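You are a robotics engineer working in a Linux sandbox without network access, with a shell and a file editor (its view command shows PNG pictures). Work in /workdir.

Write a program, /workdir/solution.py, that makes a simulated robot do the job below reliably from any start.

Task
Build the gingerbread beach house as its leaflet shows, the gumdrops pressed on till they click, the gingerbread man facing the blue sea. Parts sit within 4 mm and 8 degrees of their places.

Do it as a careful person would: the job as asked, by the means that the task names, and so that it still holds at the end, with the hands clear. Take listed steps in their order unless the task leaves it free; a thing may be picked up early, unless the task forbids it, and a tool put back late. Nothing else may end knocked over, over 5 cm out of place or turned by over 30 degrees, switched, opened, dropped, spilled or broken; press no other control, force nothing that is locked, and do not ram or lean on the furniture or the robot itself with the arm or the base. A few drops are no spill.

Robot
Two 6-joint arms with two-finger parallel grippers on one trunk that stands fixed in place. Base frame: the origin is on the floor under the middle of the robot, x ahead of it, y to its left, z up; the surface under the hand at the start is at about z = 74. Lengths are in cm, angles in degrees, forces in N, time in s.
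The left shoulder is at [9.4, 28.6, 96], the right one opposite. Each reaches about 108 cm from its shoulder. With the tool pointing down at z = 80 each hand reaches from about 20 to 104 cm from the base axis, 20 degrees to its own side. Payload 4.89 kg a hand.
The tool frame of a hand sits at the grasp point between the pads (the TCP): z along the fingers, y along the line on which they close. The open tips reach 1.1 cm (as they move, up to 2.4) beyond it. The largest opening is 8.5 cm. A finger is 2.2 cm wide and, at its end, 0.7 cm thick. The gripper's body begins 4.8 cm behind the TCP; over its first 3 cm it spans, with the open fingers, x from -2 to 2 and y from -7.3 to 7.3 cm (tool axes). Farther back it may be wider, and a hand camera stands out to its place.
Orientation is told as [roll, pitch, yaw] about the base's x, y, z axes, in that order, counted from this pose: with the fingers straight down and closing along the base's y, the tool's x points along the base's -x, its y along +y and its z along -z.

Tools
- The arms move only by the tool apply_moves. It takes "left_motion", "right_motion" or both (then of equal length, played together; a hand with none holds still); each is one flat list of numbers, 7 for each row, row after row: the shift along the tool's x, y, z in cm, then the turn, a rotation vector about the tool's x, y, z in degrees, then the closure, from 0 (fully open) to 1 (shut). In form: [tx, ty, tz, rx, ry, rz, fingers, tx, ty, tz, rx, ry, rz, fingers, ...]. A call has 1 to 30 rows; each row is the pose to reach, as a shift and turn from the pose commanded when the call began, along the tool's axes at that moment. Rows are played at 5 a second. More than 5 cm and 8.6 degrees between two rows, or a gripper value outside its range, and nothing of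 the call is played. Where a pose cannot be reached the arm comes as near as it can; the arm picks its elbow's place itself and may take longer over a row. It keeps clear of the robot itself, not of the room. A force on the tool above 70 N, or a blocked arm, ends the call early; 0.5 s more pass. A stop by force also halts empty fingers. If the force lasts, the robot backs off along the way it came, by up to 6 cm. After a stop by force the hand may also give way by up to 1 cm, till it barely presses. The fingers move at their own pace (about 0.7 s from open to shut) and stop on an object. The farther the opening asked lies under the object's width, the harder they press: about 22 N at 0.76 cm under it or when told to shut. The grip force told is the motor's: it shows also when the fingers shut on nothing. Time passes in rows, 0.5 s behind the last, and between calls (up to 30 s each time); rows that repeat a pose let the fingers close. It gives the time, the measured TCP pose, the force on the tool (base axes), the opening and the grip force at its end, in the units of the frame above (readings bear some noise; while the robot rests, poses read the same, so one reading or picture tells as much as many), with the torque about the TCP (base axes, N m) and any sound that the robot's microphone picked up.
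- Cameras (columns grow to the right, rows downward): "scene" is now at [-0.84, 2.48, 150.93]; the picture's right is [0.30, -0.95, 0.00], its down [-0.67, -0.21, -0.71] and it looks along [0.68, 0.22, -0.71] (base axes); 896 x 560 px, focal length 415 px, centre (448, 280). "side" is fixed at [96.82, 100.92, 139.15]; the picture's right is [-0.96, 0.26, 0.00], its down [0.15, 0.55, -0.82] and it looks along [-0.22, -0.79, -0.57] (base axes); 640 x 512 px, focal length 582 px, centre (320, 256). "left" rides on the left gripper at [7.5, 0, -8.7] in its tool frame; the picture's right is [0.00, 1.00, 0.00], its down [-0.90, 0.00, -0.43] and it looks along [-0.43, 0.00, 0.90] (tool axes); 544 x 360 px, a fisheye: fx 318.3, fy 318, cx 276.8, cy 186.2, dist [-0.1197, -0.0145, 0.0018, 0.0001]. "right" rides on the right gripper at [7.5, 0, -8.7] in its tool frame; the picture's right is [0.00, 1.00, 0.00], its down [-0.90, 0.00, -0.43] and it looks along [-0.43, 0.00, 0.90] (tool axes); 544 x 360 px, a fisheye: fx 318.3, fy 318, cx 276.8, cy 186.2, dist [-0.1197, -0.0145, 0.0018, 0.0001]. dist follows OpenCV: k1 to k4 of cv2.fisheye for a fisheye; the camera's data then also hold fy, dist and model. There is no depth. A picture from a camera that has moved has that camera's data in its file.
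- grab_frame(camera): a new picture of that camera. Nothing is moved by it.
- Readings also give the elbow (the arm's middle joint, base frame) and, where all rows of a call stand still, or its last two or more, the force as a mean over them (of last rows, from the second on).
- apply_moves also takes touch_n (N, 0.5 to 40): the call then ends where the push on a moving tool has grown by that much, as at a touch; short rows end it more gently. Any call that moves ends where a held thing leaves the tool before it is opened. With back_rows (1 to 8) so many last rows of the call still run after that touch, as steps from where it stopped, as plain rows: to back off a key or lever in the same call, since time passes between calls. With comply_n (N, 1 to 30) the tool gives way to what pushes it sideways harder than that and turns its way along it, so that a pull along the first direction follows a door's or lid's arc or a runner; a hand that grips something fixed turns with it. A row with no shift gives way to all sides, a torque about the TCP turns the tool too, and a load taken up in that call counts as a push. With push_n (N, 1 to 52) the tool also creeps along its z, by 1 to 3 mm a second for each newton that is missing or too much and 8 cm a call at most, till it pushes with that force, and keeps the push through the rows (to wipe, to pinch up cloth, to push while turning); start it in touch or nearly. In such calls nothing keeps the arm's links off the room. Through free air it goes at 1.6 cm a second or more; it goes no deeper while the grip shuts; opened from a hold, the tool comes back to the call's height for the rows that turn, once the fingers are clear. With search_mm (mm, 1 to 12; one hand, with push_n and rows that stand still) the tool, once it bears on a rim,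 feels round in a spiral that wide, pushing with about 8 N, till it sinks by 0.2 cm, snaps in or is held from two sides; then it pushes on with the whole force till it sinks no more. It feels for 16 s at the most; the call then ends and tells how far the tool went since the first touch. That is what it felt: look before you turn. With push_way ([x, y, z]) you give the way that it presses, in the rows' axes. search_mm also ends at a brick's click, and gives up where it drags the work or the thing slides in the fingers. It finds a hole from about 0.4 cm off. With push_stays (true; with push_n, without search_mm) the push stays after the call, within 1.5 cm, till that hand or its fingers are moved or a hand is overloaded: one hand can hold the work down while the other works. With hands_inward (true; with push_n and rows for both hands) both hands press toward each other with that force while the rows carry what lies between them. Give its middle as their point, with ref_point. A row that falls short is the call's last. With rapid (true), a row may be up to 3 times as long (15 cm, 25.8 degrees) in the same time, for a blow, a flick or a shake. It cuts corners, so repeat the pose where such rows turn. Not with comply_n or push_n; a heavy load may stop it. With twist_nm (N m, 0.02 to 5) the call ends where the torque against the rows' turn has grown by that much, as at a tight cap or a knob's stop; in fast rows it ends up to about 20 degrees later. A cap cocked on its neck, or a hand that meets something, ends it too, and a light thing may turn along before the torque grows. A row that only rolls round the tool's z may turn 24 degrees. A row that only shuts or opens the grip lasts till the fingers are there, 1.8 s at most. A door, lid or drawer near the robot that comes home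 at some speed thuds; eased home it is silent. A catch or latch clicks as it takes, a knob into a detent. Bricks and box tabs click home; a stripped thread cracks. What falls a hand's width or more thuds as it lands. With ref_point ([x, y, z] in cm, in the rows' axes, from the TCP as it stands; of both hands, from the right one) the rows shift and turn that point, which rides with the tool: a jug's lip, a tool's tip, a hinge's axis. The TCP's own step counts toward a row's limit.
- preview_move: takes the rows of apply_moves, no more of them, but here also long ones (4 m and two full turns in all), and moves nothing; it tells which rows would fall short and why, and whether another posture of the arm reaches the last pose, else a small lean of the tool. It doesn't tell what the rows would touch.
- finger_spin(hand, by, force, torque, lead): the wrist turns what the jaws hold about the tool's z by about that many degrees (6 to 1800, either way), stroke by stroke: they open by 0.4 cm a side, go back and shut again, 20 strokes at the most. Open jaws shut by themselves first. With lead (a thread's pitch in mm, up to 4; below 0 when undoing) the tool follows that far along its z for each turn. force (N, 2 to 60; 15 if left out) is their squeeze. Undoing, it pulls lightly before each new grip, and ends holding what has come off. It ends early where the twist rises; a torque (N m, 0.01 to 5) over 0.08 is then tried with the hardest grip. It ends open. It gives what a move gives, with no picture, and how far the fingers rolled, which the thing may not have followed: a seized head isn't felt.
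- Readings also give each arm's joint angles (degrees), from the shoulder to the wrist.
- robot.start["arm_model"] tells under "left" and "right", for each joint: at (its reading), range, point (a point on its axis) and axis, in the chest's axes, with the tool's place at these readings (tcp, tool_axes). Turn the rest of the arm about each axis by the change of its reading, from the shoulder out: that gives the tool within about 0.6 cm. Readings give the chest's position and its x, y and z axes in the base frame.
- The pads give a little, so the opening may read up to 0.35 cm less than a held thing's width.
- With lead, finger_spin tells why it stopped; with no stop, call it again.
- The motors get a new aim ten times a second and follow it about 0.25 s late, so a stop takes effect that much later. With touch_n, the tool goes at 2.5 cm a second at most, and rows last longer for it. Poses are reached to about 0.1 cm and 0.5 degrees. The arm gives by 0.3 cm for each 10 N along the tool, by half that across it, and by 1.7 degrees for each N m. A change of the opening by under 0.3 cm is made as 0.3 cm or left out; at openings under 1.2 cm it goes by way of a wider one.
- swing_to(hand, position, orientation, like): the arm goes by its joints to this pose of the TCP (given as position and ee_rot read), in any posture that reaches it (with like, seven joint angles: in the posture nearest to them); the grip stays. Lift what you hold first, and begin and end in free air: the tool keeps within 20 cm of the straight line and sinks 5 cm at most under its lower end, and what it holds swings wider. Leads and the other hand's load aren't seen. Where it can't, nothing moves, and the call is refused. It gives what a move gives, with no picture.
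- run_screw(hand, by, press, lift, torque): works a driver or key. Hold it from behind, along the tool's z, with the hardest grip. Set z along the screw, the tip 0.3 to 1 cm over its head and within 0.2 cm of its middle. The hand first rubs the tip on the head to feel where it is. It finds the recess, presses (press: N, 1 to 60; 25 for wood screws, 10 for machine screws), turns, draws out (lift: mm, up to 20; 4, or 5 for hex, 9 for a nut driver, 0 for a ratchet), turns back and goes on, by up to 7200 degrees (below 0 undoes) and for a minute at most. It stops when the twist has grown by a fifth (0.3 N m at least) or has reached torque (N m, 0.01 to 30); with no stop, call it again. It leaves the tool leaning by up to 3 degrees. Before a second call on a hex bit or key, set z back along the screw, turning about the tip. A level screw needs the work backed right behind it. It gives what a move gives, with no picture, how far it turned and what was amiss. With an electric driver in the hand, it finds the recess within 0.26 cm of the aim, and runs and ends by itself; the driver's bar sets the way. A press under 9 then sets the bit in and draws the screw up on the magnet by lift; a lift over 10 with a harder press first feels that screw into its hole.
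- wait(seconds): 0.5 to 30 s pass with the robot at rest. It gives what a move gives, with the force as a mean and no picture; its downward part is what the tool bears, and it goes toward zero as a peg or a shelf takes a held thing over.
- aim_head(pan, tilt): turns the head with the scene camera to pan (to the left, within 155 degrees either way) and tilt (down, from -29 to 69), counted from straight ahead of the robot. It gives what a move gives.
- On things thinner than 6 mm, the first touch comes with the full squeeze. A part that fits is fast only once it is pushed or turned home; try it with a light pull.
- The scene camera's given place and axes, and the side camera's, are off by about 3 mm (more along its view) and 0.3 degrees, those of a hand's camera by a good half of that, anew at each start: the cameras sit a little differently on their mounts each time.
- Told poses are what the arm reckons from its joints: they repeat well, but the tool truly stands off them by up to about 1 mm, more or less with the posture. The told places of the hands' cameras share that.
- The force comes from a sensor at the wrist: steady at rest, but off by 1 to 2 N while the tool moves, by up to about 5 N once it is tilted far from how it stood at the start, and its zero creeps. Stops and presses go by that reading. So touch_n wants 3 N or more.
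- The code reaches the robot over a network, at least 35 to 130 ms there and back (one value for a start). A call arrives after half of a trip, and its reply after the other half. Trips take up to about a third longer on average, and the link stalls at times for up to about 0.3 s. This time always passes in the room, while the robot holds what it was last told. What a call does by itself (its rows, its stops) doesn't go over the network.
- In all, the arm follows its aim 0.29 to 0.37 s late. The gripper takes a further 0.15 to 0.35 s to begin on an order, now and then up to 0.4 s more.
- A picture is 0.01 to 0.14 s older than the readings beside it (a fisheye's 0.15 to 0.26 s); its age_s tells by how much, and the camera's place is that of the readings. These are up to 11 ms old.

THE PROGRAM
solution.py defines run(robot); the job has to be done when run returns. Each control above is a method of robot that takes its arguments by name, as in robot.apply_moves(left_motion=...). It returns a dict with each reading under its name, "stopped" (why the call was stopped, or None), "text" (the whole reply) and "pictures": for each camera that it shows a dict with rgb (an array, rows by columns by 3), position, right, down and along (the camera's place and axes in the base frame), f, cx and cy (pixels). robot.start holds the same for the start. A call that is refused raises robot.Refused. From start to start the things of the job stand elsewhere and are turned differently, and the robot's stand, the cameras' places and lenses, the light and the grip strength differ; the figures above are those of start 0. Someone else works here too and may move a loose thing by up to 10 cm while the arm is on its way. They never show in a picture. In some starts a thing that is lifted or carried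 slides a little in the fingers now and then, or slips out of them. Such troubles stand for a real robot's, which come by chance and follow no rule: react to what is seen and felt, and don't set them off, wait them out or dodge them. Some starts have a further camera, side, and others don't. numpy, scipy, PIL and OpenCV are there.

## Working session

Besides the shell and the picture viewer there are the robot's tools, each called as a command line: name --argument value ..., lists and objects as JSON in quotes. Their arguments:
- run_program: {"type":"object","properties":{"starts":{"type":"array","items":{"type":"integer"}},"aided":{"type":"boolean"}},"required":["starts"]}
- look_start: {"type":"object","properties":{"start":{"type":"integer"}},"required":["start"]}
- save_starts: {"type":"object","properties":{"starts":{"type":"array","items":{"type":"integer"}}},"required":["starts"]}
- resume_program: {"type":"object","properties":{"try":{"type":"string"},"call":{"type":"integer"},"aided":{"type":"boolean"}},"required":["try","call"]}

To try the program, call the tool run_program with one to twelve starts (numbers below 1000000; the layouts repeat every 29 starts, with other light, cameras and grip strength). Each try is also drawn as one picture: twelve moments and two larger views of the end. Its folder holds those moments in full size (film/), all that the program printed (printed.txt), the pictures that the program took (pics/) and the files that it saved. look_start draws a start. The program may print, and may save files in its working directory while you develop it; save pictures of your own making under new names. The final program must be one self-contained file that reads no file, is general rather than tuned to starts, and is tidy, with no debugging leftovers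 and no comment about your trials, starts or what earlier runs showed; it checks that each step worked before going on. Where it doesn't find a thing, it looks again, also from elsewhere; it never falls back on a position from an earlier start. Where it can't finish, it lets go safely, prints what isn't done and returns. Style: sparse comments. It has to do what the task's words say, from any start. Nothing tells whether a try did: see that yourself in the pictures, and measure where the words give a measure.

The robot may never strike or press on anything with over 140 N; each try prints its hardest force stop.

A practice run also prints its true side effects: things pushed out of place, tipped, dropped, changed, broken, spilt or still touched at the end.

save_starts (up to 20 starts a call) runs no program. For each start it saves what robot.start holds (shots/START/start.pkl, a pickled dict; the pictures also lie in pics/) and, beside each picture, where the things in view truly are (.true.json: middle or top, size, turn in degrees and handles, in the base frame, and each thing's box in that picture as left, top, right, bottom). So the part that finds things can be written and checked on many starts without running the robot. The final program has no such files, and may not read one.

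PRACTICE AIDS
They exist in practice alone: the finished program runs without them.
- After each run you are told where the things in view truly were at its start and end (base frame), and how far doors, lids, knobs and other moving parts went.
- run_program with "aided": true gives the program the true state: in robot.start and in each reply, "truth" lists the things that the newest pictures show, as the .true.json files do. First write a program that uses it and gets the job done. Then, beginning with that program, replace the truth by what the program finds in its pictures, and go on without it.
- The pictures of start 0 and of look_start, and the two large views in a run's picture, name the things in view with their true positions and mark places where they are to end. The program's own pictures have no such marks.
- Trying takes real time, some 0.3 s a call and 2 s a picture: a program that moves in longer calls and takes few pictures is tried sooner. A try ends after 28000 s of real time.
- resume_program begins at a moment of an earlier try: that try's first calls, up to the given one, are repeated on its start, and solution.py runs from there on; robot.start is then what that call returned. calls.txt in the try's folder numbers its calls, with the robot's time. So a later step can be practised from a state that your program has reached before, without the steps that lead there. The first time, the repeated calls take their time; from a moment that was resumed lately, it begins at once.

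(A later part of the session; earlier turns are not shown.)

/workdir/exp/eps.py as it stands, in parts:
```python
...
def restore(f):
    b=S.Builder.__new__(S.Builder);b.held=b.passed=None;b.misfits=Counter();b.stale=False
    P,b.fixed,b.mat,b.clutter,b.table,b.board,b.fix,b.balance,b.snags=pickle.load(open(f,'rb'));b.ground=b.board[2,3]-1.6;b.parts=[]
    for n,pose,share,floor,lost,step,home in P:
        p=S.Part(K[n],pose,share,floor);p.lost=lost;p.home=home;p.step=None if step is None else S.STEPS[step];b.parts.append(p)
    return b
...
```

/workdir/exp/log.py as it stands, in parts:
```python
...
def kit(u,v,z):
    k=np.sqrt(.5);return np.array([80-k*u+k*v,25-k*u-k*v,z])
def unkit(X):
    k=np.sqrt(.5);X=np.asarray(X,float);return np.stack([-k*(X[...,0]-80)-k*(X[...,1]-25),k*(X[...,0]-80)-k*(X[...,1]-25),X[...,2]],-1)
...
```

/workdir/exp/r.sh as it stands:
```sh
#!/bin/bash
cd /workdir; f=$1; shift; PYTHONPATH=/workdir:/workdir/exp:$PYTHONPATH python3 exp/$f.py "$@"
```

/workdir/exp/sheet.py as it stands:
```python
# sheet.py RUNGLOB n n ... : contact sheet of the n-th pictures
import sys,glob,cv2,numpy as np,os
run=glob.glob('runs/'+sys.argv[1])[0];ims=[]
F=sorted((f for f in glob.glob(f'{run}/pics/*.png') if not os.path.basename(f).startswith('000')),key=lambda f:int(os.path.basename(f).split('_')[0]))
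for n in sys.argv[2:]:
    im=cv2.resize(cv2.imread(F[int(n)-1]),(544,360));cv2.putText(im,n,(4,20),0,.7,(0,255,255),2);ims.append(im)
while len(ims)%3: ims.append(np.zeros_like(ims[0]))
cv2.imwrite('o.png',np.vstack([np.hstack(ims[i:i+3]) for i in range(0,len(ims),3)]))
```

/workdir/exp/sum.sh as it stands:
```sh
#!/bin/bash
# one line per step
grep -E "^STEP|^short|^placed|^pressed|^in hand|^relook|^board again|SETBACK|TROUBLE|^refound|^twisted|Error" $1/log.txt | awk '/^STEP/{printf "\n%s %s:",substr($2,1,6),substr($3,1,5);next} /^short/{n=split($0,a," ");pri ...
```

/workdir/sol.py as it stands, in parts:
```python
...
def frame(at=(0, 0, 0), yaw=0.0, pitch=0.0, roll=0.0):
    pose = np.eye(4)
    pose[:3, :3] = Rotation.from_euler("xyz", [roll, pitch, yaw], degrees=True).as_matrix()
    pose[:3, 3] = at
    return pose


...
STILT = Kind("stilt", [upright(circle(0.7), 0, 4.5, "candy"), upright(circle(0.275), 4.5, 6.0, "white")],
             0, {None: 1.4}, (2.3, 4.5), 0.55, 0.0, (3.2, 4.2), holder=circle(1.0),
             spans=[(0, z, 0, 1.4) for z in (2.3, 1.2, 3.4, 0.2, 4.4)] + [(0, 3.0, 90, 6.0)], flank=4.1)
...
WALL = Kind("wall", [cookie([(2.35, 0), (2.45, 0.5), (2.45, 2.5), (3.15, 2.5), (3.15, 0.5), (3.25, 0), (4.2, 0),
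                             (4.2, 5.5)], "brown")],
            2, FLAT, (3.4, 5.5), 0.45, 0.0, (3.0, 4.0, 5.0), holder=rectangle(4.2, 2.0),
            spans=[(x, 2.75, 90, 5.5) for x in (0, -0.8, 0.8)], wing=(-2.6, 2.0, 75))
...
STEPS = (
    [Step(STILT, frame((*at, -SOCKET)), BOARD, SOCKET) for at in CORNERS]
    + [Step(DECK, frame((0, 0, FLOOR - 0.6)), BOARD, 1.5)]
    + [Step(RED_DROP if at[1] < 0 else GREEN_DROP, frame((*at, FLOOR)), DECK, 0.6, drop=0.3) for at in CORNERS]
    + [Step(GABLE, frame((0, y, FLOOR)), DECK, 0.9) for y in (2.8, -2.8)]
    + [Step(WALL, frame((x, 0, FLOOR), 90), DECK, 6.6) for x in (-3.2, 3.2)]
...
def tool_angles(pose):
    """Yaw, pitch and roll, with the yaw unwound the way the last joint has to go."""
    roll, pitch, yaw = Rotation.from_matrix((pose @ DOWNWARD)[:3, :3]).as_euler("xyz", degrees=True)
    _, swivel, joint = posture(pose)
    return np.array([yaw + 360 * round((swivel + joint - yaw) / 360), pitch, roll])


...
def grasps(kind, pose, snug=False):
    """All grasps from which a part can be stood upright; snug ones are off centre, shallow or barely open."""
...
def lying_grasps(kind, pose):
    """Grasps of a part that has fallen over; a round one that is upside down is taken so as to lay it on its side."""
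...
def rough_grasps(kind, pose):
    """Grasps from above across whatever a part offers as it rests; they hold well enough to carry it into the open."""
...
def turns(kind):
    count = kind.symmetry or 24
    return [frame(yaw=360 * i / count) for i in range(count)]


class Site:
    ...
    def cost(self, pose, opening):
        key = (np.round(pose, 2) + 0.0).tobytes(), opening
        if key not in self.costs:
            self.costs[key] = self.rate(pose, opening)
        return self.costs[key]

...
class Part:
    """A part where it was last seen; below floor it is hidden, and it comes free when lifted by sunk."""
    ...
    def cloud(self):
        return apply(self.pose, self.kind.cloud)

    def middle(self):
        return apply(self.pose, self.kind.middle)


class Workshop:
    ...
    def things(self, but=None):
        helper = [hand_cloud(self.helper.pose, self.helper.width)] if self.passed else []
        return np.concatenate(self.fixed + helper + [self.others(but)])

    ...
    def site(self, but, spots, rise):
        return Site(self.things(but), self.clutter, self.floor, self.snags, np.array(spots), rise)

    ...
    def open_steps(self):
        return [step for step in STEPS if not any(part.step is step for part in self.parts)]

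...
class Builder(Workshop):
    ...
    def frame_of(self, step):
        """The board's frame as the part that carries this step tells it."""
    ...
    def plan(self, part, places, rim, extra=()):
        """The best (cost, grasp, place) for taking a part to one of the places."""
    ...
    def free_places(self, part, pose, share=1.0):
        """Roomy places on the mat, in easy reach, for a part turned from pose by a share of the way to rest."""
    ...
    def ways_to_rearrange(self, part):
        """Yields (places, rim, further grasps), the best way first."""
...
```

```bash
cd /workdir && cat exp/eps.py; grep -E "^STEP rearr" runs/044_start270/log.txt | head -5; ls runs/044_start270/state* runs/044_start269/state*; grep -A3 -E "DROPPED wall" runs/044_start269/log.txt | cut -c1-150; grep -E "SEARCH|refound|  truth" runs/044_start269/log.txt | sed -n 1,40p
```

```text
# recorded searches: state, scan views, close view groups, truth
from fake import *
from collections import Counter
def restore(f):
    b=S.Builder.__new__(S.Builder);b.held=b.passed=None;b.misfits=Counter();b.stale=False
    P,b.fixed,b.mat,b.clutter,b.table,b.board,b.fix,b.balance,b.snags=pickle.load(open(f,'rb'));b.ground=b.board[2,3]-1.6;b.parts=[]
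    for n,pose,share,floor,lost,step,home in P:
        p=S.Part(K[n],pose,share,floor);p.lost=lost;p.home=home;p.step=None if step is None else S.STEPS[step];b.parts.append(p)
    return b
def mk(b,run,n):
    w=View(cm.pic(run,n),b.balance);w.pose=w.told@b.fix;w.hide_fingers(w.told@inverse(MOUNT0),8.5);return w
def searches(run):
    L=open(run+'/log.txt').read().split('\n');out=[]
    for i,l in enumerate(L):
        if l.startswith('SEARCH'):
            w=l.split();n=int(w[-1]);name=' '.join(w[1:-1]);j=i+1;T=[];P=[];res=''
            while j<len(L) and not L[j].startswith('searched'):
                if L[j].startswith('  truth'): x=L[j].split();T.append((np.array(eval(x[-3])),float(x[-2]),float(x[-1])))
                m=re.search(r'pic left (\d+)',L[j])
                if m: P.append(int(m.group(1)))
                if L[j].startswith('refound'): res=L[j]
                j+=1
            if int(run.split('/')[1][:3])<23: scan,P=P[:20],P[20:]
            else: scan=[int(x) for x in re.findall(r'SCAN (\d+)','\n'.join(L[:i]))][-1];scan=list(range(scan+1,scan+21))
            out.append(dict(run=run,n=n,name=name,T=T,scan=scan,close=[P[k:k+6] for k in range(0,len(P),6)],res=res))
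    return out
def aim(views):
    A=sum(np.eye(3)-np.outer(v.pose[:3,2],v.pose[:3,2]) for v in views);return np.linalg.solve(A,sum((np.eye(3)-np.outer(v.pose[:3,2],v.pose[:3,2]))@v.eye for v in views))
if __name__=='__main__':
    for run in sys.argv[1:]:
        for e in searches(run): print(run[-3:],e['n'],e['name'],[(t[0].tolist(),t[2]) for t in e['T']],len(e['close']),e['res'][8+len(e['name']):])
STEP rearrange stilt [20.85,-10.57,75.57] [20.93,2.75,75.5] [5.25,-7.4,0.0] [-24.75,-8.0,0.0] 3.65 1.4 168
STEP rearrange stilt [19.89,5.56,75.5] [20.93,2.75,75.5] [-24.75,0.0,0.0] [-24.75,0.0,0.0] 0.0 1.4 168
STEP rearrange stilt [19.89,5.56,75.5] [20.93,2.75,75.5] [-24.75,0.0,0.0] [-24.75,0.0,0.0] 0.0 1.4 168
STEP rearrange stilt [19.89,5.56,75.5] [20.93,2.75,75.5] [-24.75,0.0,0.0] [-24.75,0.0,0.0] 0.0 1.4 168
STEP rearrange stilt [19.89,5.56,75.5] [20.93,2.75,75.5] [-24.75,0.0,0.0] [-24.75,0.0,0.0] 0.0 1.4 168
runs/044_start269/state113.pkl
runs/044_start269/state150.pkl
runs/044_start269/state184.pkl
runs/044_start269/state264.pkl
runs/044_start269/state313.pkl
runs/044_start269/state392.pkl
runs/044_start269/state441.pkl
runs/044_start269/state51.pkl
runs/044_start270/state61.pkl
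DROPPED wall  4 19 [-17.56,-1.22,93.01]
  #470 t893/1583 0 s1.5 [-17.58,-1.23,93.01] F [-0.8,-0.1,0.3] w 1.29 0.1   held [-0.44,3.62,16.64] y-150 t116
  #471 pic scene 164
  truth gingerbread wall [-28.28,-8.49,77.6] -135.0 0
  truth candy stilt [15.77,-12.66,77.9] -135.0 0
  truth candy stilt [20.58,-12.66,77.9] -135.0 0
  truth candy stilt [25.31,-12.73,77.9] -135.0 0
  truth candy stilt [26.3,-10.32,77.9] -147.0 0
SEARCH stilt 51
refound stilt 0.91 [26.24,-10.27,77.83] 0.05 0.0
SEARCH red gumdrop 113
refound red gumdrop 0.82 [19.18,-3.89,75.8] 0.17 0.0
  truth gingerbread gable [-28.28,0.71,79.8] -135.0 0
  truth gingerbread gable [-5.59,12.09,84.2] -135.0 0
SEARCH gable 150
refound gable 0.74 [-28.3,0.83,79.85] -135.21 0.23
  truth gingerbread wall [-28.28,-8.49,77.6] -135.0 0
  truth gingerbread wall [-20.72,-3.32,76.4] -154.0 116
SEARCH wall 184
refound wall 0.83 [-20.76,-3.27,76.38] -154.03 115.93
  truth gingerbread wall [-20.72,-3.32,76.4] -154.0 116
  truth gingerbread man [34.37,-5.23,76.4] 45.0 125
SEARCH gingerbread man 264
refound gingerbread man 0.81 [34.43,-5.15,76.35] 44.15 124.75
  truth gingerbread man [34.37,-5.23,76.4] 45.0 125
SEARCH gingerbread man 313
refound gingerbread man 0.73 [26.56,8.24,75.22] -18.27 90.57
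  truth gingerbread man [26.52,8.13,75.2] -18.0 90
  truth cookie surfboard [17.47,1.2,76.2] -137.0 86
SEARCH surfboard 392
refound surfboard 0.75 [17.42,1.23,76.18] -146.53 86.45
  truth cookie surfboard [17.47,1.2,76.2] -137.0 86
SEARCH surfboard 441
refound surfboard 0.74 [19.98,4.97,75.24] 164.35 89.93
  truth cookie surfboard [20.01,4.88,75.2] 164.0 90
```

```bash
cd /workdir && export OMP_NUM_THREADS=1 && cat > exp/t62.py <<'E'
from eps import *
b=restore('runs/044_start270/state61.pkl');b.rescan=[];b.snags=[s for s in b.snags]
b.parts=[p for p in b.parts if not p.lost]
st=STEPS[2];p=[p for p in b.parts if p.kind is STILT and not p.step][0];p.step=st;p.pose=b.board@st.place
print([(p.kind.name,STEPS.index(p.step)) for p in b.parts if p.step])
pose=frame(kit(20.85,-10.57,75.57),95)@frame(roll=90.6)@frame(-STILT.middle)
q=Part(STILT,pose,.75,0.);b.parts.append(q)
st=b.open_steps()[0];print(STEPS.index(st))
pl=b.free_places(q,q.pose);print(len(pl),[(unkit(x[:3,3])[:2].round(1).tolist(),round(np.degrees(np.arctan2(x[1,2],x[0,2])))) for x in pl[:12]])
places=[b.frame_of(st)@st.place@u for u in turns(STILT)]
there=b.site(q,[x[:3,3] for x in places],st.rim+1.2)
for x in pl[:8]:
    q.pose=x;here=b.site(q,[q.middle()],.5)
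    G=grasps(STILT,x)
    print(unkit(x[:3,3])[:2].round(1),'here',[round(here.cost(x@g.pose,g.opening),1) for g in G],'there',[round(min(there.cost(y@g.pose,g.opening) for y in places),1) for g in G])
E
exp/r.sh t62
```

```text
[('stilt', 2), ('stilt', 1), ('stilt', 0)]
3
36 [([19.1, 1.0], -25), ([20.4, 1.9], 5), ([20.9, 1.3], 65), ([21.1, -0.3], 35), ([17.6, 0.8], -55), ([15.8, -0.9], -55), ([17.4, -0.8], -25), ([22.2, 0.1], 5), ([20.9, -0.8], -25), ([21.1, 3.3], 35), ([22.8, 1.5], 35), ([19.4, -0.9], -55)]
[19.1  1. ] here [inf, inf, inf, inf, inf, inf, inf, inf, inf, inf, inf, inf, np.float64(1.2), np.float64(1.2), inf, inf] there [np.float64(2.6), np.float64(2.6), np.float64(2.0), np.float64(2.0), np.float64(3.4), np.float64(3.4), np.float64(2.6), np.float64(2.6), np.float64(4.7), np.float64(4.7), np.float64(3.3), np.float64(3.3), inf, inf, np.float64(4.2), np.float64(4.2)]
[20.4  1.9] here [inf, inf, inf, inf, inf, inf, inf, inf, np.float64(2.6), np.float64(2.6), np.float64(9.3), np.float64(9.3), np.float64(1.2), np.float64(1.2), np.float64(2.3), np.float64(2.3)] there [np.float64(2.6), np.float64(2.6), np.float64(2.0), np.float64(2.0), np.float64(3.4), np.float64(3.4), np.float64(2.6), np.float64(2.6), np.float64(4.7), np.float64(4.7), np.float64(3.3), np.float64(3.3), inf, inf, np.float64(4.2), np.float64(4.2)]
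[20.9  1.3] here [np.float64(3.1), np.float64(3.0), inf, inf, np.float64(3.6), np.float64(3.3), np.float64(7.0), np.float64(7.0), np.float64(6.5), np.float64(6.8), np.float64(7.4), np.float64(7.7), inf, inf, inf, inf] there [np.float64(2.6), np.float64(2.6), np.float64(2.0), np.float64(2.0), np.float64(3.4), np.float64(3.4), np.float64(2.6), np.float64(2.6), np.float64(4.7), np.float64(4.7), np.float64(3.3), np.float64(3.3), inf, inf, np.float64(4.2), np.float64(4.2)]
[21.1 -0.3] here [np.float64(2.9), np.float64(2.9), inf, inf, np.float64(2.3), np.float64(2.3), inf, inf, np.float64(1.8), np.float64(1.8), np.float64(4.0), np.float64(4.0), np.float64(1.3), np.float64(1.3), np.float64(2.2), np.float64(2.2)] there [np.float64(2.6), np.float64(2.6), np.float64(2.0), np.float64(2.0), np.float64(3.4), np.float64(3.4), np.float64(2.6), np.float64(2.6), np.float64(4.7), np.float64(4.7), np.float64(3.3), np.float64(3.3), inf, inf, np.float64(4.2), np.float64(4.2)]
[17.6  0.8] here [inf, inf, inf, inf, inf, inf, inf, inf, np.float64(6.5), np.float64(6.5), np.float64(7.8), np.float64(7.8), np.float64(1.3), np.float64(1.3), np.float64(2.2), np.float64(2.2)] there [np.float64(2.6), np.float64(2.6), np.float64(2.0), np.float64(2.0), np.float64(3.4), np.float64(3.4), np.float64(2.6), np.float64(2.6), np.float64(4.7), np.float64(4.7), np.float64(3.3), np.float64(3.3), inf, inf, np.float64(4.2), np.float64(4.2)]
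[15.8 -0.9] here [inf, inf, inf, inf, inf, inf, inf, inf, np.float64(3.1), np.float64(3.1), np.float64(8.4), np.float64(8.4), np.float64(1.3), np.float64(1.3), np.float64(2.3), np.float64(2.3)] there [np.float64(2.6), np.float64(2.6), np.float64(2.0), np.float64(2.0), np.float64(3.4), np.float64(3.4), np.float64(2.6), np.float64(2.6), np.float64(4.7), np.float64(4.7), np.float64(3.3), np.float64(3.3), inf, inf, np.float64(4.2), np.float64(4.2)]
[17.4 -0.8] here [inf, inf, inf, inf, inf, inf, inf, inf, np.float64(2.1), np.float64(2.1), inf, inf, np.float64(1.2), np.float64(1.2), inf, inf] there [np.float64(2.6), np.float64(2.6), np.float64(2.0), np.float64(2.0), np.float64(3.4), np.float64(3.4), np.float64(2.6), np.float64(2.6), np.float64(4.7), np.float64(4.7), np.float64(3.3), np.float64(3.3), inf, inf, np.float64(4.2), np.float64(4.2)]
[22.2  0.1] here [inf, inf, inf, inf, np.float64(2.2), np.float64(2.2), inf, inf, np.float64(1.7), np.float64(1.7), np.float64(4.1), np.float64(4.1), np.float64(1.2), np.float64(1.2), np.float64(2.3), np.float64(2.3)] there [np.float64(2.6), np.float64(2.6), np.float64(2.0), np.float64(2.0), np.float64(3.4), np.float64(3.4), np.float64(2.6), np.float64(2.6), np.float64(4.7), np.float64(4.7), np.float64(3.3), np.float64(3.3), inf, inf, np.float64(4.2), np.float64(4.2)]
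```

```bash
cd /workdir && export OMP_NUM_THREADS=1 && python3 exp/sheet.py '044*269' 185 186 187 188 189 190; cat > exp/t63.py <<'E'
from eps import *
b=restore('runs/044_start269/state264.pkl');b.rescan=[]
print([(p.kind.name,p.step and STEPS.index(p.step),p.lost) for p in b.parts])
b=restore('runs/044_start269/state184.pkl');b.rescan=[]
b.parts=[p for p in b.parts if not p.lost]
st=STEPS[11];p=[p for p in b.parts if p.kind is WALL and not p.step][0];p.step=st;p.pose=b.board@st.place
best=None
for roll in (115.93,-115.93):
    pose=frame(kit(-20.76,-3.27,76.38),-154.03)@frame(roll=roll)@frame(-WALL.middle)
    q=Part(WALL,pose,.83,0.);print(roll,q.cloud()[:,2].min(),cKDTree(b.things()).query(q.cloud())[0].min())
    b.parts.append(q)
    R=rough_grasps(WALL,pose);L=lying_grasps(WALL,pose);here=b.site(q,[q.middle()],.5)
    print(len(R),len(L),sorted(round(float(here.cost(pose@g.pose,g.opening)+g.drawback),1) for g in R+L)[:10])
    for i,(places,rim,extra) in enumerate(b.ways_to_rearrange(q)):
        c,g,pl=b.plan(q,places,rim,extra) if places else (0,None,None)
        print('way',i,len(places),len(extra),c,g and (g.width,tool_angles(q.pose@g.pose).round()))
    b.parts.remove(q)
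E
exp/r.sh t63
```

```text
[('deck', 4, np.False_), ('roof', 13, False), ('roof', 14, False), ('palm top', 17, np.False_), ('gable', 9, np.False_), ('wall', 11, np.False_), ('surfboard', None, False), ('palm trunk', 16, np.False_), ('gingerbread man', None, True), ('stilt', 0, np.False_), ('stilt', 3, np.False_), ('stilt', 1, np.False_), ('ridge', 15, False), ('red gumdrop', 6, np.False_), ('green gumdrop', 5, np.False_), ('green gumdrop', 7, np.False_), ('stilt', 2, False), ('red gumdrop', 8, False), ('gable', 10, False), ('wall', None, np.False_)]
115.93 74.90770129245716 0.01260301828695051
0 12 [inf, inf, inf, inf, inf, inf, inf, inf, inf, inf]
way 0 2 12 inf None
way 1 36 0 inf None
way 2 36 0 inf None
way 3 36 0 inf None
-115.93 74.90770129245716 0.07397519085779101
0 12 [inf, inf, inf, inf, inf, inf, inf, inf, inf, inf]
way 0 2 12 inf None
way 1 36 0 inf None
way 2 36 0 inf None
way 3 36 0 inf None
```

View /workdir/o.png

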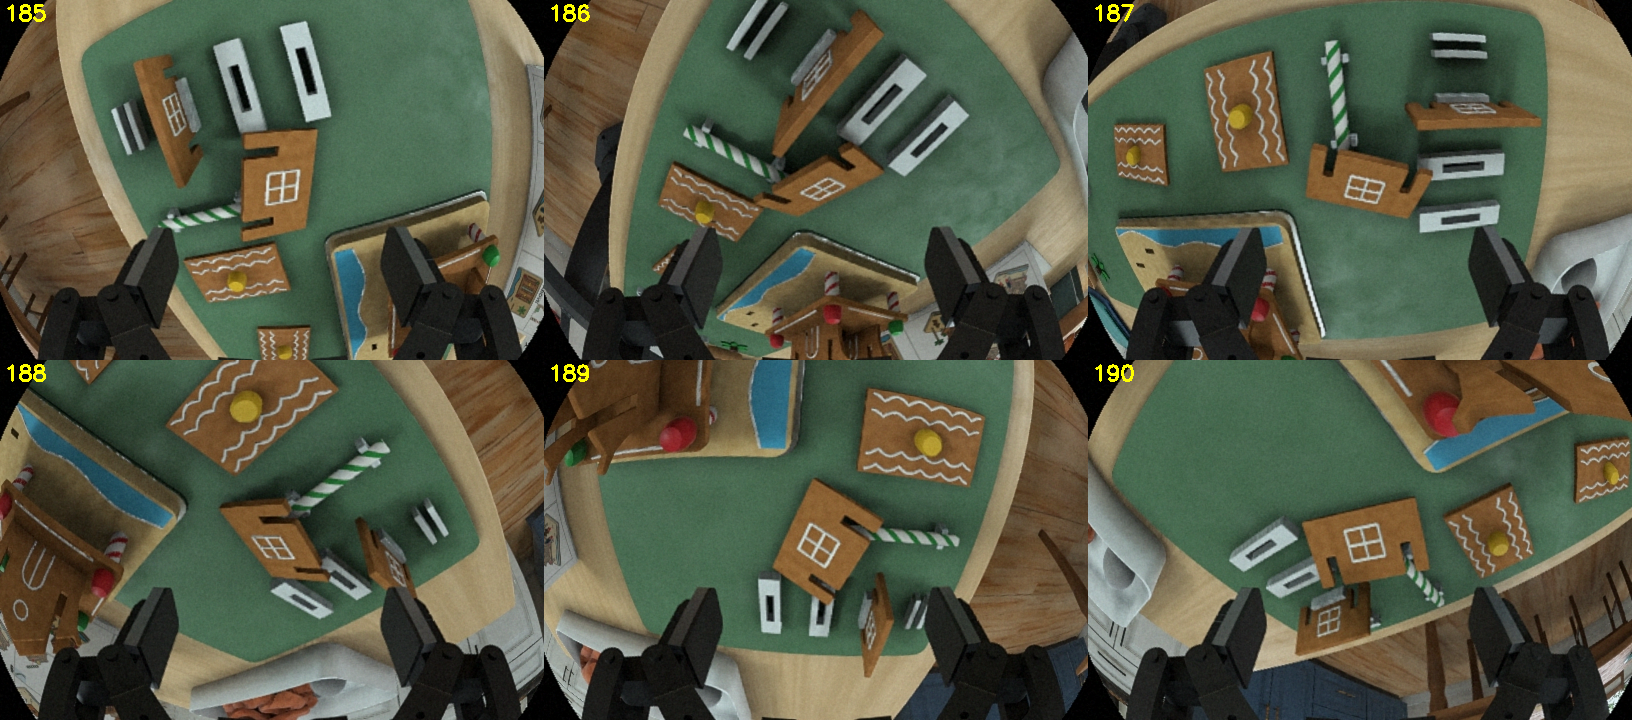

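```bash
cd /workdir && for r in runs/044_start271 runs/044_start272 runs/044_start268; do echo $r; grep -E "^STEP (rearrange|wall|ginger|surf)|SETBACK|DROPPED|^refound" $r/log.txt | sed -n '/DROPPED wall/,$p' | cut -c1-150; done
```

```text
runs/044_start271
DROPPED wall  3 20 [-18.49,-1.68,93.16]
SETBACK the wall left the fingers
refound wall 0.79 [-22.03,-1.81,76.58] 30.01 107.54
STEP rearrange wall [-22.03,-1.81,76.58] [27.58,-6.36,104.0] [30.01,-8.57,17.75] [25.0,0.0,-45.0] 0.0 5.5 12
SETBACK the wall left the fingers
refound wall 0.81 [12.21,-1.83,76.19] -157.24 90.36
STEP rearrange wall [12.21,-1.83,76.19] [27.58,-6.36,104.0] [22.76,-14.23,0.37] [25.0,0.0,-45.0] 0.0 5.5 12
SETBACK the wall left the fingers
refound wall 0.8 [30.25,-1.88,75.91] 24.68 74.19
STEP rearrange wall [30.25,-1.88,75.91] [20.51,8.43,75.13] [20.0,0.0,0.0] [20.0,0.0,0.0] 6.09 5.5 1140
SETBACK the wall left the fingers
refound wall 0.84 [36.09,-1.48,74.82] -138.51 90.66
refound palm trunk 0.63 [29.18,3.0,81.51] -141.0 8.21
STEP rearrange wall [36.09,-1.48,74.82] [24.17,10.74,75.13] [-130.0,14.0,0.0] [-40.08,6.38,-0.47] 4.63 5.8 2200
STEP rearrange wall [21.42,10.91,75.13] [27.58,-6.36,104.0] [-48.47,0.0,0.0] [-155.0,0.0,45.0] 0.0 5.5 12
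STEP wall 0.73 [27.62,-6.33,103.98] [24.9,-0.1,0.03] [-45.2,0.0,0.0] 0.0
STEP gingerbread man 10.12 [27.35,-5.87,76.01] [-134.8,56.0,0.0] [-134.98,56.08,-0.02] 0.0
DROPPED gingerbread man  0 11 [17.73,1.33,85.46]
SETBACK the gingerbread man left the fingers
refound gingerbread man 0.66 [22.73,-5.73,76.36] 118.86 90.83
STEP rearrange gingerbread man [22.73,-5.73,76.36] [21.99,5.09,75.13] [30.0,0.0,0.0] [-29.99,-0.8,-1.68] 0.74 4.4 2020
STEP rearrange gingerbread man [21.42,7.37,75.13] [27.58,-6.36,104.0] [-31.13,0.0,0.0] [-65.0,-45.0,0.0] 0.0 1.9 8
SETBACK the gingerbread man left the fingers
refound gingerbread man 0.7 [23.32,3.67,75.08] 45.92 90.41
STEP rearrange gingerbread man [23.32,3.67,75.08] [27.58,-6.36,104.0] [-44.07,0.41,0.73] [-65.0,-45.0,0.0] 0.0 1.9 8
STEP rearrange gingerbread man [27.54,-6.35,106.33] [27.35,-5.87,76.01] [24.8,25.9,-0.17] [45.2,26.0,0.0] 0.0 0.6 0
SETBACK the fingers missed the gingerbread man
STEP rearrange gingerbread man [27.34,-6.29,106.29] [27.35,-5.87,76.01] [25.56,-26.09,-0.16] [-134.8,-26.0,0.0] 0.0 0.6 0
STEP gingerbread man 10.12 [27.35,-5.87,76.01] [-134.8,56.0,0.0] [-134.98,56.08,-0.02] 0.0
STEP surfboard 2.32 [18.68,-5.86,74.92] [45.0,8.0,0.0] [45.04,7.92,0.01] 0.0
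DROPPED surfboard  0 10 [6.28,0.85,88.13]
SETBACK the surfboard left the fingers
refound surfboard 0.71 [11.12,-4.07,76.18] -131.99 86.29
STEP rearrange surfboard [11.12,-4.07,76.18] [18.68,-5.86,74.92] [44.21,54.29,0.46] [45.0,-32.0,0.0] 1.5 0.6 0
STEP surfboard 2.32 [18.68,-5.86,74.92] [45.0,8.0,0.0] [45.04,7.92,0.01] 0.0
runs/044_start272
DROPPED wall lift 2 10 [-28.26,-13.13,84.93]
SETBACK the wall left the fingers
refound wall 0.89 [-28.26,-13.12,77.53] 44.72 0.0
STEP wall 1.47 [-28.26,-13.12,74.78] [44.72,0.0,0.0] [-44.66,0.0,0.0] 0.0
STEP wall 0.65 [-28.27,-8.53,74.77] [44.86,0.0,0.0] [-44.66,0.0,0.0] 0.0
STEP gingerbread man 10.01 [27.42,-5.94,76.05] [-135.33,56.0,0.0] [-135.17,55.94,-0.11] 0.0
DROPPED gingerbread man  1 11 [14.69,3.13,85.82]
SETBACK the gingerbread man left the fingers
refound gingerbread man 0.74 [18.8,-3.91,76.02] 118.55 95.69
STEP rearrange gingerbread man [18.8,-3.91,76.02] [22.16,2.53,75.14] [-50.0,26.0,0.0] [-19.58,2.56,1.68] 0.76 6.55 2380
STEP rearrange gingerbread man [19.89,1.93,75.14] [22.16,6.07,75.14] [-20.0,0.0,0.0] [-20.0,0.0,0.0] 0.41 6.54 2140
STEP rearrange gingerbread man [19.89,5.47,75.14] [27.58,-6.36,104.0] [-120.21,0.0,0.0] [115.0,45.0,0.0] 0.0 1.9 8
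STEP rearrange gingerbread man [27.58,-6.28,106.34] [27.42,-5.94,76.05] [25.01,26.1,0.2] [44.67,26.0,0.0] 0.0 0.6 0
STEP gingerbread man 10.43 [27.42,-5.94,76.05] [44.67,56.0,0.0] [-135.17,55.94,-0.11] 0.0
STEP surfboard 1.9 [18.7,-5.94,74.93] [44.78,8.0,0.0] [44.93,8.06,0.06] 0.0
SETBACK the surfboard is not where it was
refound surfboard 0.65 [18.69,-6.38,78.65] 45.22 8.12
STEP surfboard 1.96 [18.68,-5.85,74.94] [44.08,7.79,-8.2] [44.93,8.06,0.06] 0.0
DROPPED surfboard  3 10 [3.37,2.4,88.25]
SETBACK the surfboard left the fingers
refound surfboard 0.81 [5.44,3.3,76.71] 69.22 90.1
STEP rearrange surfboard [5.44,3.3,76.71] [5.25,-10.87,75.14] [-30.0,-14.0,0.0] [-0.16,-14.0,0.67] 3.9 2.43 1110
SETBACK the surfboard left the fingers
refound surfboard 0.84 [5.25,3.32,76.71] 65.8 90.16
STEP rearrange surfboard [5.25,3.32,76.71] [6.88,-12.81,75.14] [-30.0,0.0,0.0] [0.0,-0.16,0.05] 4.53 1.68 1120
STEP rearrange surfboard [3.98,-10.44,75.14] [27.58,-6.36,104.0] [5.8,0.0,0.0] [-65.0,-45.0,0.0] 0.0 2.6 8
STEP surfboard 1.83 [27.61,-6.27,103.96] [24.56,7.8,-0.14] [44.93,8.06,0.06] 0.0
refound gingerbread man 0.78 [11.87,4.87,77.4] 44.61 133.82
SETBACK the gingerbread man does not sit in its place
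STEP rearrange gingerbread man [11.87,4.87,77.4] [16.28,8.14,78.0] [50.0,-14.0,0.0] [-1.68,-6.16,-45.06] 1.35 0.65 1480
refound gingerbread man 0.72 [17.55,6.83,75.13] -66.09 90.09
STEP rearrange gingerbread man [17.55,6.83,75.13] [27.58,-6.36,104.0] [23.91,-0.09,-0.11] [115.0,45.0,0.0] 0.0 1.9 8
STEP gingerbread man 11.64 [27.56,-6.32,104.0] [25.23,43.5,0.29] [-135.14,43.94,-0.08] 0.0
runs/044_start268
DROPPED wall lift 6 10 [-28.31,-13.09,86.14]
SETBACK the wall left the fingers
refound wall 0.91 [-28.4,-13.06,77.69] 44.78 0.01
STEP wall 1.52 [-28.4,-13.06,74.94] [44.78,-0.01,0.0] [-44.92,0.0,0.0] 0.0
SETBACK the wall does not sit in its place
STEP wall 4.13 [-8.76,9.18,82.32] [-44.01,-5.56,-1.85] [-44.92,0.0,0.0] 0.0
STEP wall 0.69 [-28.37,-8.48,74.9] [45.07,0.0,-0.01] [-44.92,0.0,0.0] 0.0
STEP gingerbread man 9.62 [27.37,-5.88,76.12] [-135.13,56.0,0.0] [-134.99,56.05,0.05] 0.0
DROPPED gingerbread man lift 3 9 [31.0,-5.88,85.05]
SETBACK the gingerbread man left the fingers
refound gingerbread man 0.76 [24.45,-5.96,77.3] 45.57 105.09
STEP rearrange gingerbread man [24.45,-5.96,77.3] [21.99,6.29,77.22] [-50.0,14.0,0.0] [-20.55,-30.7,3.52] 1.14 4.7 1620
refound gingerbread man 0.71 [20.23,4.83,75.25] 151.32 90.04
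STEP rearrange gingerbread man [20.23,4.83,75.25] [27.58,-6.36,104.0] [-118.68,-0.04,0.48] [115.0,45.0,0.0] 0.0 1.9 8
STEP rearrange gingerbread man [27.55,-6.27,106.31] [27.37,-5.88,76.12] [25.25,25.7,0.09] [44.86,26.0,0.0] 0.0 0.6 0
STEP gingerbread man 9.96 [27.37,-5.88,76.12] [44.86,56.0,0.0] [-134.99,56.05,0.05] 0.0
STEP surfboard 1.45 [18.66,-5.88,74.98] [45.37,8.0,0.0] [44.96,7.95,-0.03] 0.0
DROPPED surfboard lift 1 9 [18.17,-5.9,86.15]
SETBACK the surfboard left the fingers
refound surfboard 0.79 [18.64,-5.9,78.75] -135.79 0.0
STEP surfboard 1.44 [18.64,-5.9,75.0] [44.21,8.0,0.0] [44.96,7.95,-0.03] 0.0
```

```bash
cd /workdir && grep -B5 "SETBACK the wall left" runs/044_start271/log.txt | grep -v "pic " | cut -c1-230 | tail -19; echo; grep -B5 "SETBACK the gingerbread man left" runs/044_start271/log.txt | cut -c1-230 | tail -5;  grep -B5 "SETBACK the surfboard left" runs/044_start272/log.txt | cut -c1-230 | tail -5; echo; exp/sum.sh runs/044_start272 | tail -9 | cut -c1-260; n=$(grep -n "STEP surfboard 1.83" runs/044_start272/log.txt | cut -d: -f1); sed -n "$n,$((n+30))p" runs/044_start272/log.txt | grep -v pic | cut -c1-170
```

```text
at grasp [0.05,0.02,-0.03]
  #597 t1062/1847 3  [-21.62,-1.36,78.34] F [-0.6,-0.9,-1.2] w 5.28 8.0   held [0.06,-0.02,1.83] y-180 t107
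  #598 t1064/1850 4  [-21.0,-0.44,82.14] F [-1.1,-0.7,-2.2] w 5.28 8.6   held [0.09,-0.05,1.92] y-180 t107
  #599 t1067/1855 16  [16.74,-4.75,101.48] F [-0.6,0.9,0.0] w 5.04 0.1 stopped in row 11 (left hand): the held thing left the tool; the commanded pose is now the HEARD thud held [-4.26,11.79,22.59] y-183 t90
SETBACK the wall left the fingers
--
  #701 t1223/2057 4 t5 [12.62,-1.97,78.0] F [-1.0,0.2,-0.7] w 6.72 0.1   held [0.09,-0.02,1.83] y-180 t90
at grasp [0.0,-0.01,-0.05]
  #702 t1225/2061 3  [12.63,-1.98,78.05] F [-0.9,0.2,0.1] w 5.28 8.5   held [0.09,-0.02,1.88] y-180 t90
  #703 t1226/2064 4  [13.45,-2.21,81.92] F [-0.3,0.0,-1.2] w 5.28 8.0   held [0.13,0.02,1.84] y-180 t90
  #704 t1229/2070 11  [27.64,-5.75,107.32] F [-1.2,1.9,1.1] w 5.04 0.1 stopped in row 11 (left hand): the held thing left the tool; the commanded pose is now the HEARD thud held [1.24,18.97,25.45] y-180 t74
SETBACK the wall left the fingers
--
  #805 t1399/2273 7 t5 [34.29,-3.44,76.97] F [-0.9,0.0,-0.8] w 6.72 0.1   held [-4.24,0.25,1.05] y-175 t74
at grasp [-0.03,-0.03,0.01]
  #806 t1400/2277 3  [34.29,-3.44,77.02] F [-0.8,-0.1,0.5] w 5.28 6.4   held [-4.24,0.24,1.11] y-176 t74
  #807 t1402/2280 4  [34.31,-3.45,80.94] F [-0.9,0.4,-0.4] w 5.28 6.6   held [-4.26,0.24,1.12] y-176 t74
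  #808 t1404/2285 15  [33.12,-1.77,92.99] F [-0.2,0.5,-0.9] w 5.04 0.0 stopped in row 6 (left hand): the held thing left the tool; the commanded pose is now the   held [2.62,-1.57,18.2] y-159 t90
SETBACK the wall left the fingers

at grasp [-0.05,0.02,0.02]
  #1358 t2290/3579 3  [20.59,10.13,77.31] F [0.1,0.6,-0.4] w 1.8 14.4   
  #1359 t2292/3581 4  [20.56,10.14,81.27] F [0.3,0.9,-0.9] w 1.8 15.1   held [3.01,-0.03,2.2] y92 t90
  #1360 t2294/3585 11  [24.92,2.14,96.8] F [-0.4,1.0,-0.6] w 1.44 0.0 stopped in row 6 (left hand): the held thing left the tool; the commanded pose is now the  HEARD thud held [7.74,1.74,20.31] y96 t90
SETBACK the gingerbread man left the fingers
  #1165 t1972/3085 5 t5 [5.91,2.02,79.14] F [-1.5,-1.1,-1.3] w 3.67 0.0   held [-0.76,0.05,2.61] y-81 t90
at grasp [-0.04,0.02,-0.03]
  #1166 t1973/3090 3  [5.88,2.04,79.38] F [-1.4,-1.3,1.3] w 2.19 4.9   held [-0.86,0.12,2.79] y-84 t89
  #1167 t1974/3094 4  [6.11,1.43,81.93] F [-1.8,-1.1,-1.7] w 1.96 0.0 stopped in row 4 (left hand): the held thing left the tool; the commanded pose is now the   held [-0.71,0.16,5.48] y-84 t90
SETBACK the surfboard left the fingers

surfbo 1.9: R0.44/0.36/0.77 | SETBACK the surfboard is not where it was | refound surfboard 0.65 [18.69,-6.38,78.65] 45.22 8.12
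surfbo 1.96: R0.81/0.85/0.65 | SETBACK the surfboard left the fingers | refound surfboard 0.81 [5.44,3.3,76.71] 69.22 90.1
rearra surfb: R0.9/0.91/0.81 | SETBACK the surfboard left the fingers | refound surfboard 0.84 [5.25,3.32,76.71] 65.8 90.16
rearra surfb: R0.88/0.9/0.84 s0.28 s0.0
rearra surfb: R0.81/0.88/0.84
surfbo 1.83: R0.83/0.86/0.3 s1.51 s-0.09 P0.89[0.06,0.04,0.02] P0.72[-0.06,0.04,0.04] P0.78[0.04,-0.01,0.05] P0.67[0.02,0.04,-0.02] P0.83[-0.01,-0.03,-0.04] P0.68[-0.02,0.02,0.01] P0.07[-0.04,0.06,-0.28] P0.07[-0.02,0.1,-0.34] | refound gingerbread man 0.78 [1
rearra ginge: R0.82/0.8/0.78 s0.25 s-0.34 | refound gingerbread man 0.72 [17.55,6.83,75.13] -66.09 90.09
rearra ginge: R0.72/0.7/0.72
ginger man: R0.94/0.92/0.3 s1.17 s-0.1 P0.92[-0.09,0.08,-0.2] P0.73[-0.06,0.01,0.03] P0.8[0.09,-0.03,0.04] P0.68[0.02,0.02,0.0] P0.85[-0.01,-0.04,-0.12] P0.68[-0.02,0.01,0.03] P0.69[-0.05,0.09,-0.11] P0.8[-0.04,-0.02,-0.16]
STEP surfboard 1.83 [27.61,-6.27,103.96] [24.56,7.8,-0.14] [44.93,8.06,0.06] 0.0
  #1377 t2296/3513 17  [23.94,-13.49,118.85] F [-1.4,-1.5,-1.7] w 3.49 0.1   
  #1379 t2298/3516 5  [26.81,-5.99,116.81] F [-1.1,-1.5,-1.9] w 3.49 0.1   
relook 0.83 0.86 0.3 [-0.07,0.06,0.0] [0.0,0.0,-1.03]
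  #1381 t2299/3520 3  [27.04,-6.15,114.71] F [-1.0,-1.8,-2.0] w 1.8 0.2   
  #1382 t2302/3524 9 t5 [27.49,-6.33,111.14] F [-1.3,-1.8,-1.8] w 1.8 0.1   
at grasp [0.0,0.0,0.0]
  #1383 t2303/3527 3  [27.48,-6.32,111.14] F [-1.2,-1.6,-1.8] w 0.56 5.1   
  #1384 t2305/3530 r3  [29.27,-6.95,103.83] F [2.1,3.9,2.2] w 2.4 0.0   held [-3.11,0.03,3.04] y0 t0
  #1385 t2307/3533 r7  [35.28,-9.29,101.53] F [2.6,4.1,2.6] w 2.4 0.0   held [-3.14,-0.07,9.87] y-1 t0
  #1386 t2311/3539 r16  [74.33,17.62,110.05] F [-0.2,-0.3,0.1] w 2.4 0.0   held [-16.27,49.95,2.63] y-156 t0
  #1387 t2313/3541 4  [27.05,-6.21,115.06] F [-1.1,-0.8,-2.3] w 0.56 4.9   held [-0.36,-0.02,3.24] y-180 t0
  #1388 t2316/3546 12  [3.23,2.71,88.32] F [-0.5,-1.4,-2.8] w 0.56 4.7   held [-0.39,-0.06,3.3] y-180 t1
board again 0.73 [-0.01,-0.01,0.0]
  #1390 t2318/3551 8 t6 [3.85,2.38,84.9] F [-0.8,-0.9,-2.2] w 0.56 5.1   held [-0.36,-0.03,3.28] y-180 t1
  #1391 t2320/3553 5 t4 [3.9,2.48,83.94] F [-1.0,-1.2,-2.8] w 0.56 5.1   held [-0.42,-0.07,3.31] y-180 t1
short (0, 0) 1.51 [-0.02,-0.05]
  #1392 t2323/3561 11 t4 [3.85,2.52,82.34] F [-1.0,-1.5,-0.7] w 0.56 4.5 TOUCH11  held [-0.33,-0.09,3.23] y-180 t1
short (0, 0) -0.09 [0.04,-0.04]
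  #1393 t2324/3564 2  [3.85,2.52,82.63] F [-1.4,-1.9,-2.8] w 0.56 5.0   held [-0.33,-0.09,3.22] y-180 t1
  #1394 t2326/3569 3  [3.85,2.52,82.64] F [-1.2,-1.7,-3.0] w 1.0 0.0   
  #1395 t2328/3572 3  [3.85,2.52,82.64] F [-1.2,-1.7,-2.9] w 1.8 0.1   
  #1396 t2330/3573 7  [3.03,2.43,88.11] F [-1.4,-1.4,-2.5] w 1.8 0.1   
  #1398 t2332/3576 5  [2.95,-5.51,90.12] F [-1.6,-1.8,-2.2] w 1.8 0.0   
placed 0.89 [0.06,0.04,0.02] [-0.66,-1.1,-0.85] 0.77
  #1400 t2334/3578 7  [9.39,8.33,98.1] F [-1.1,-1.5,-1.8] w 8.52 0.0   
```

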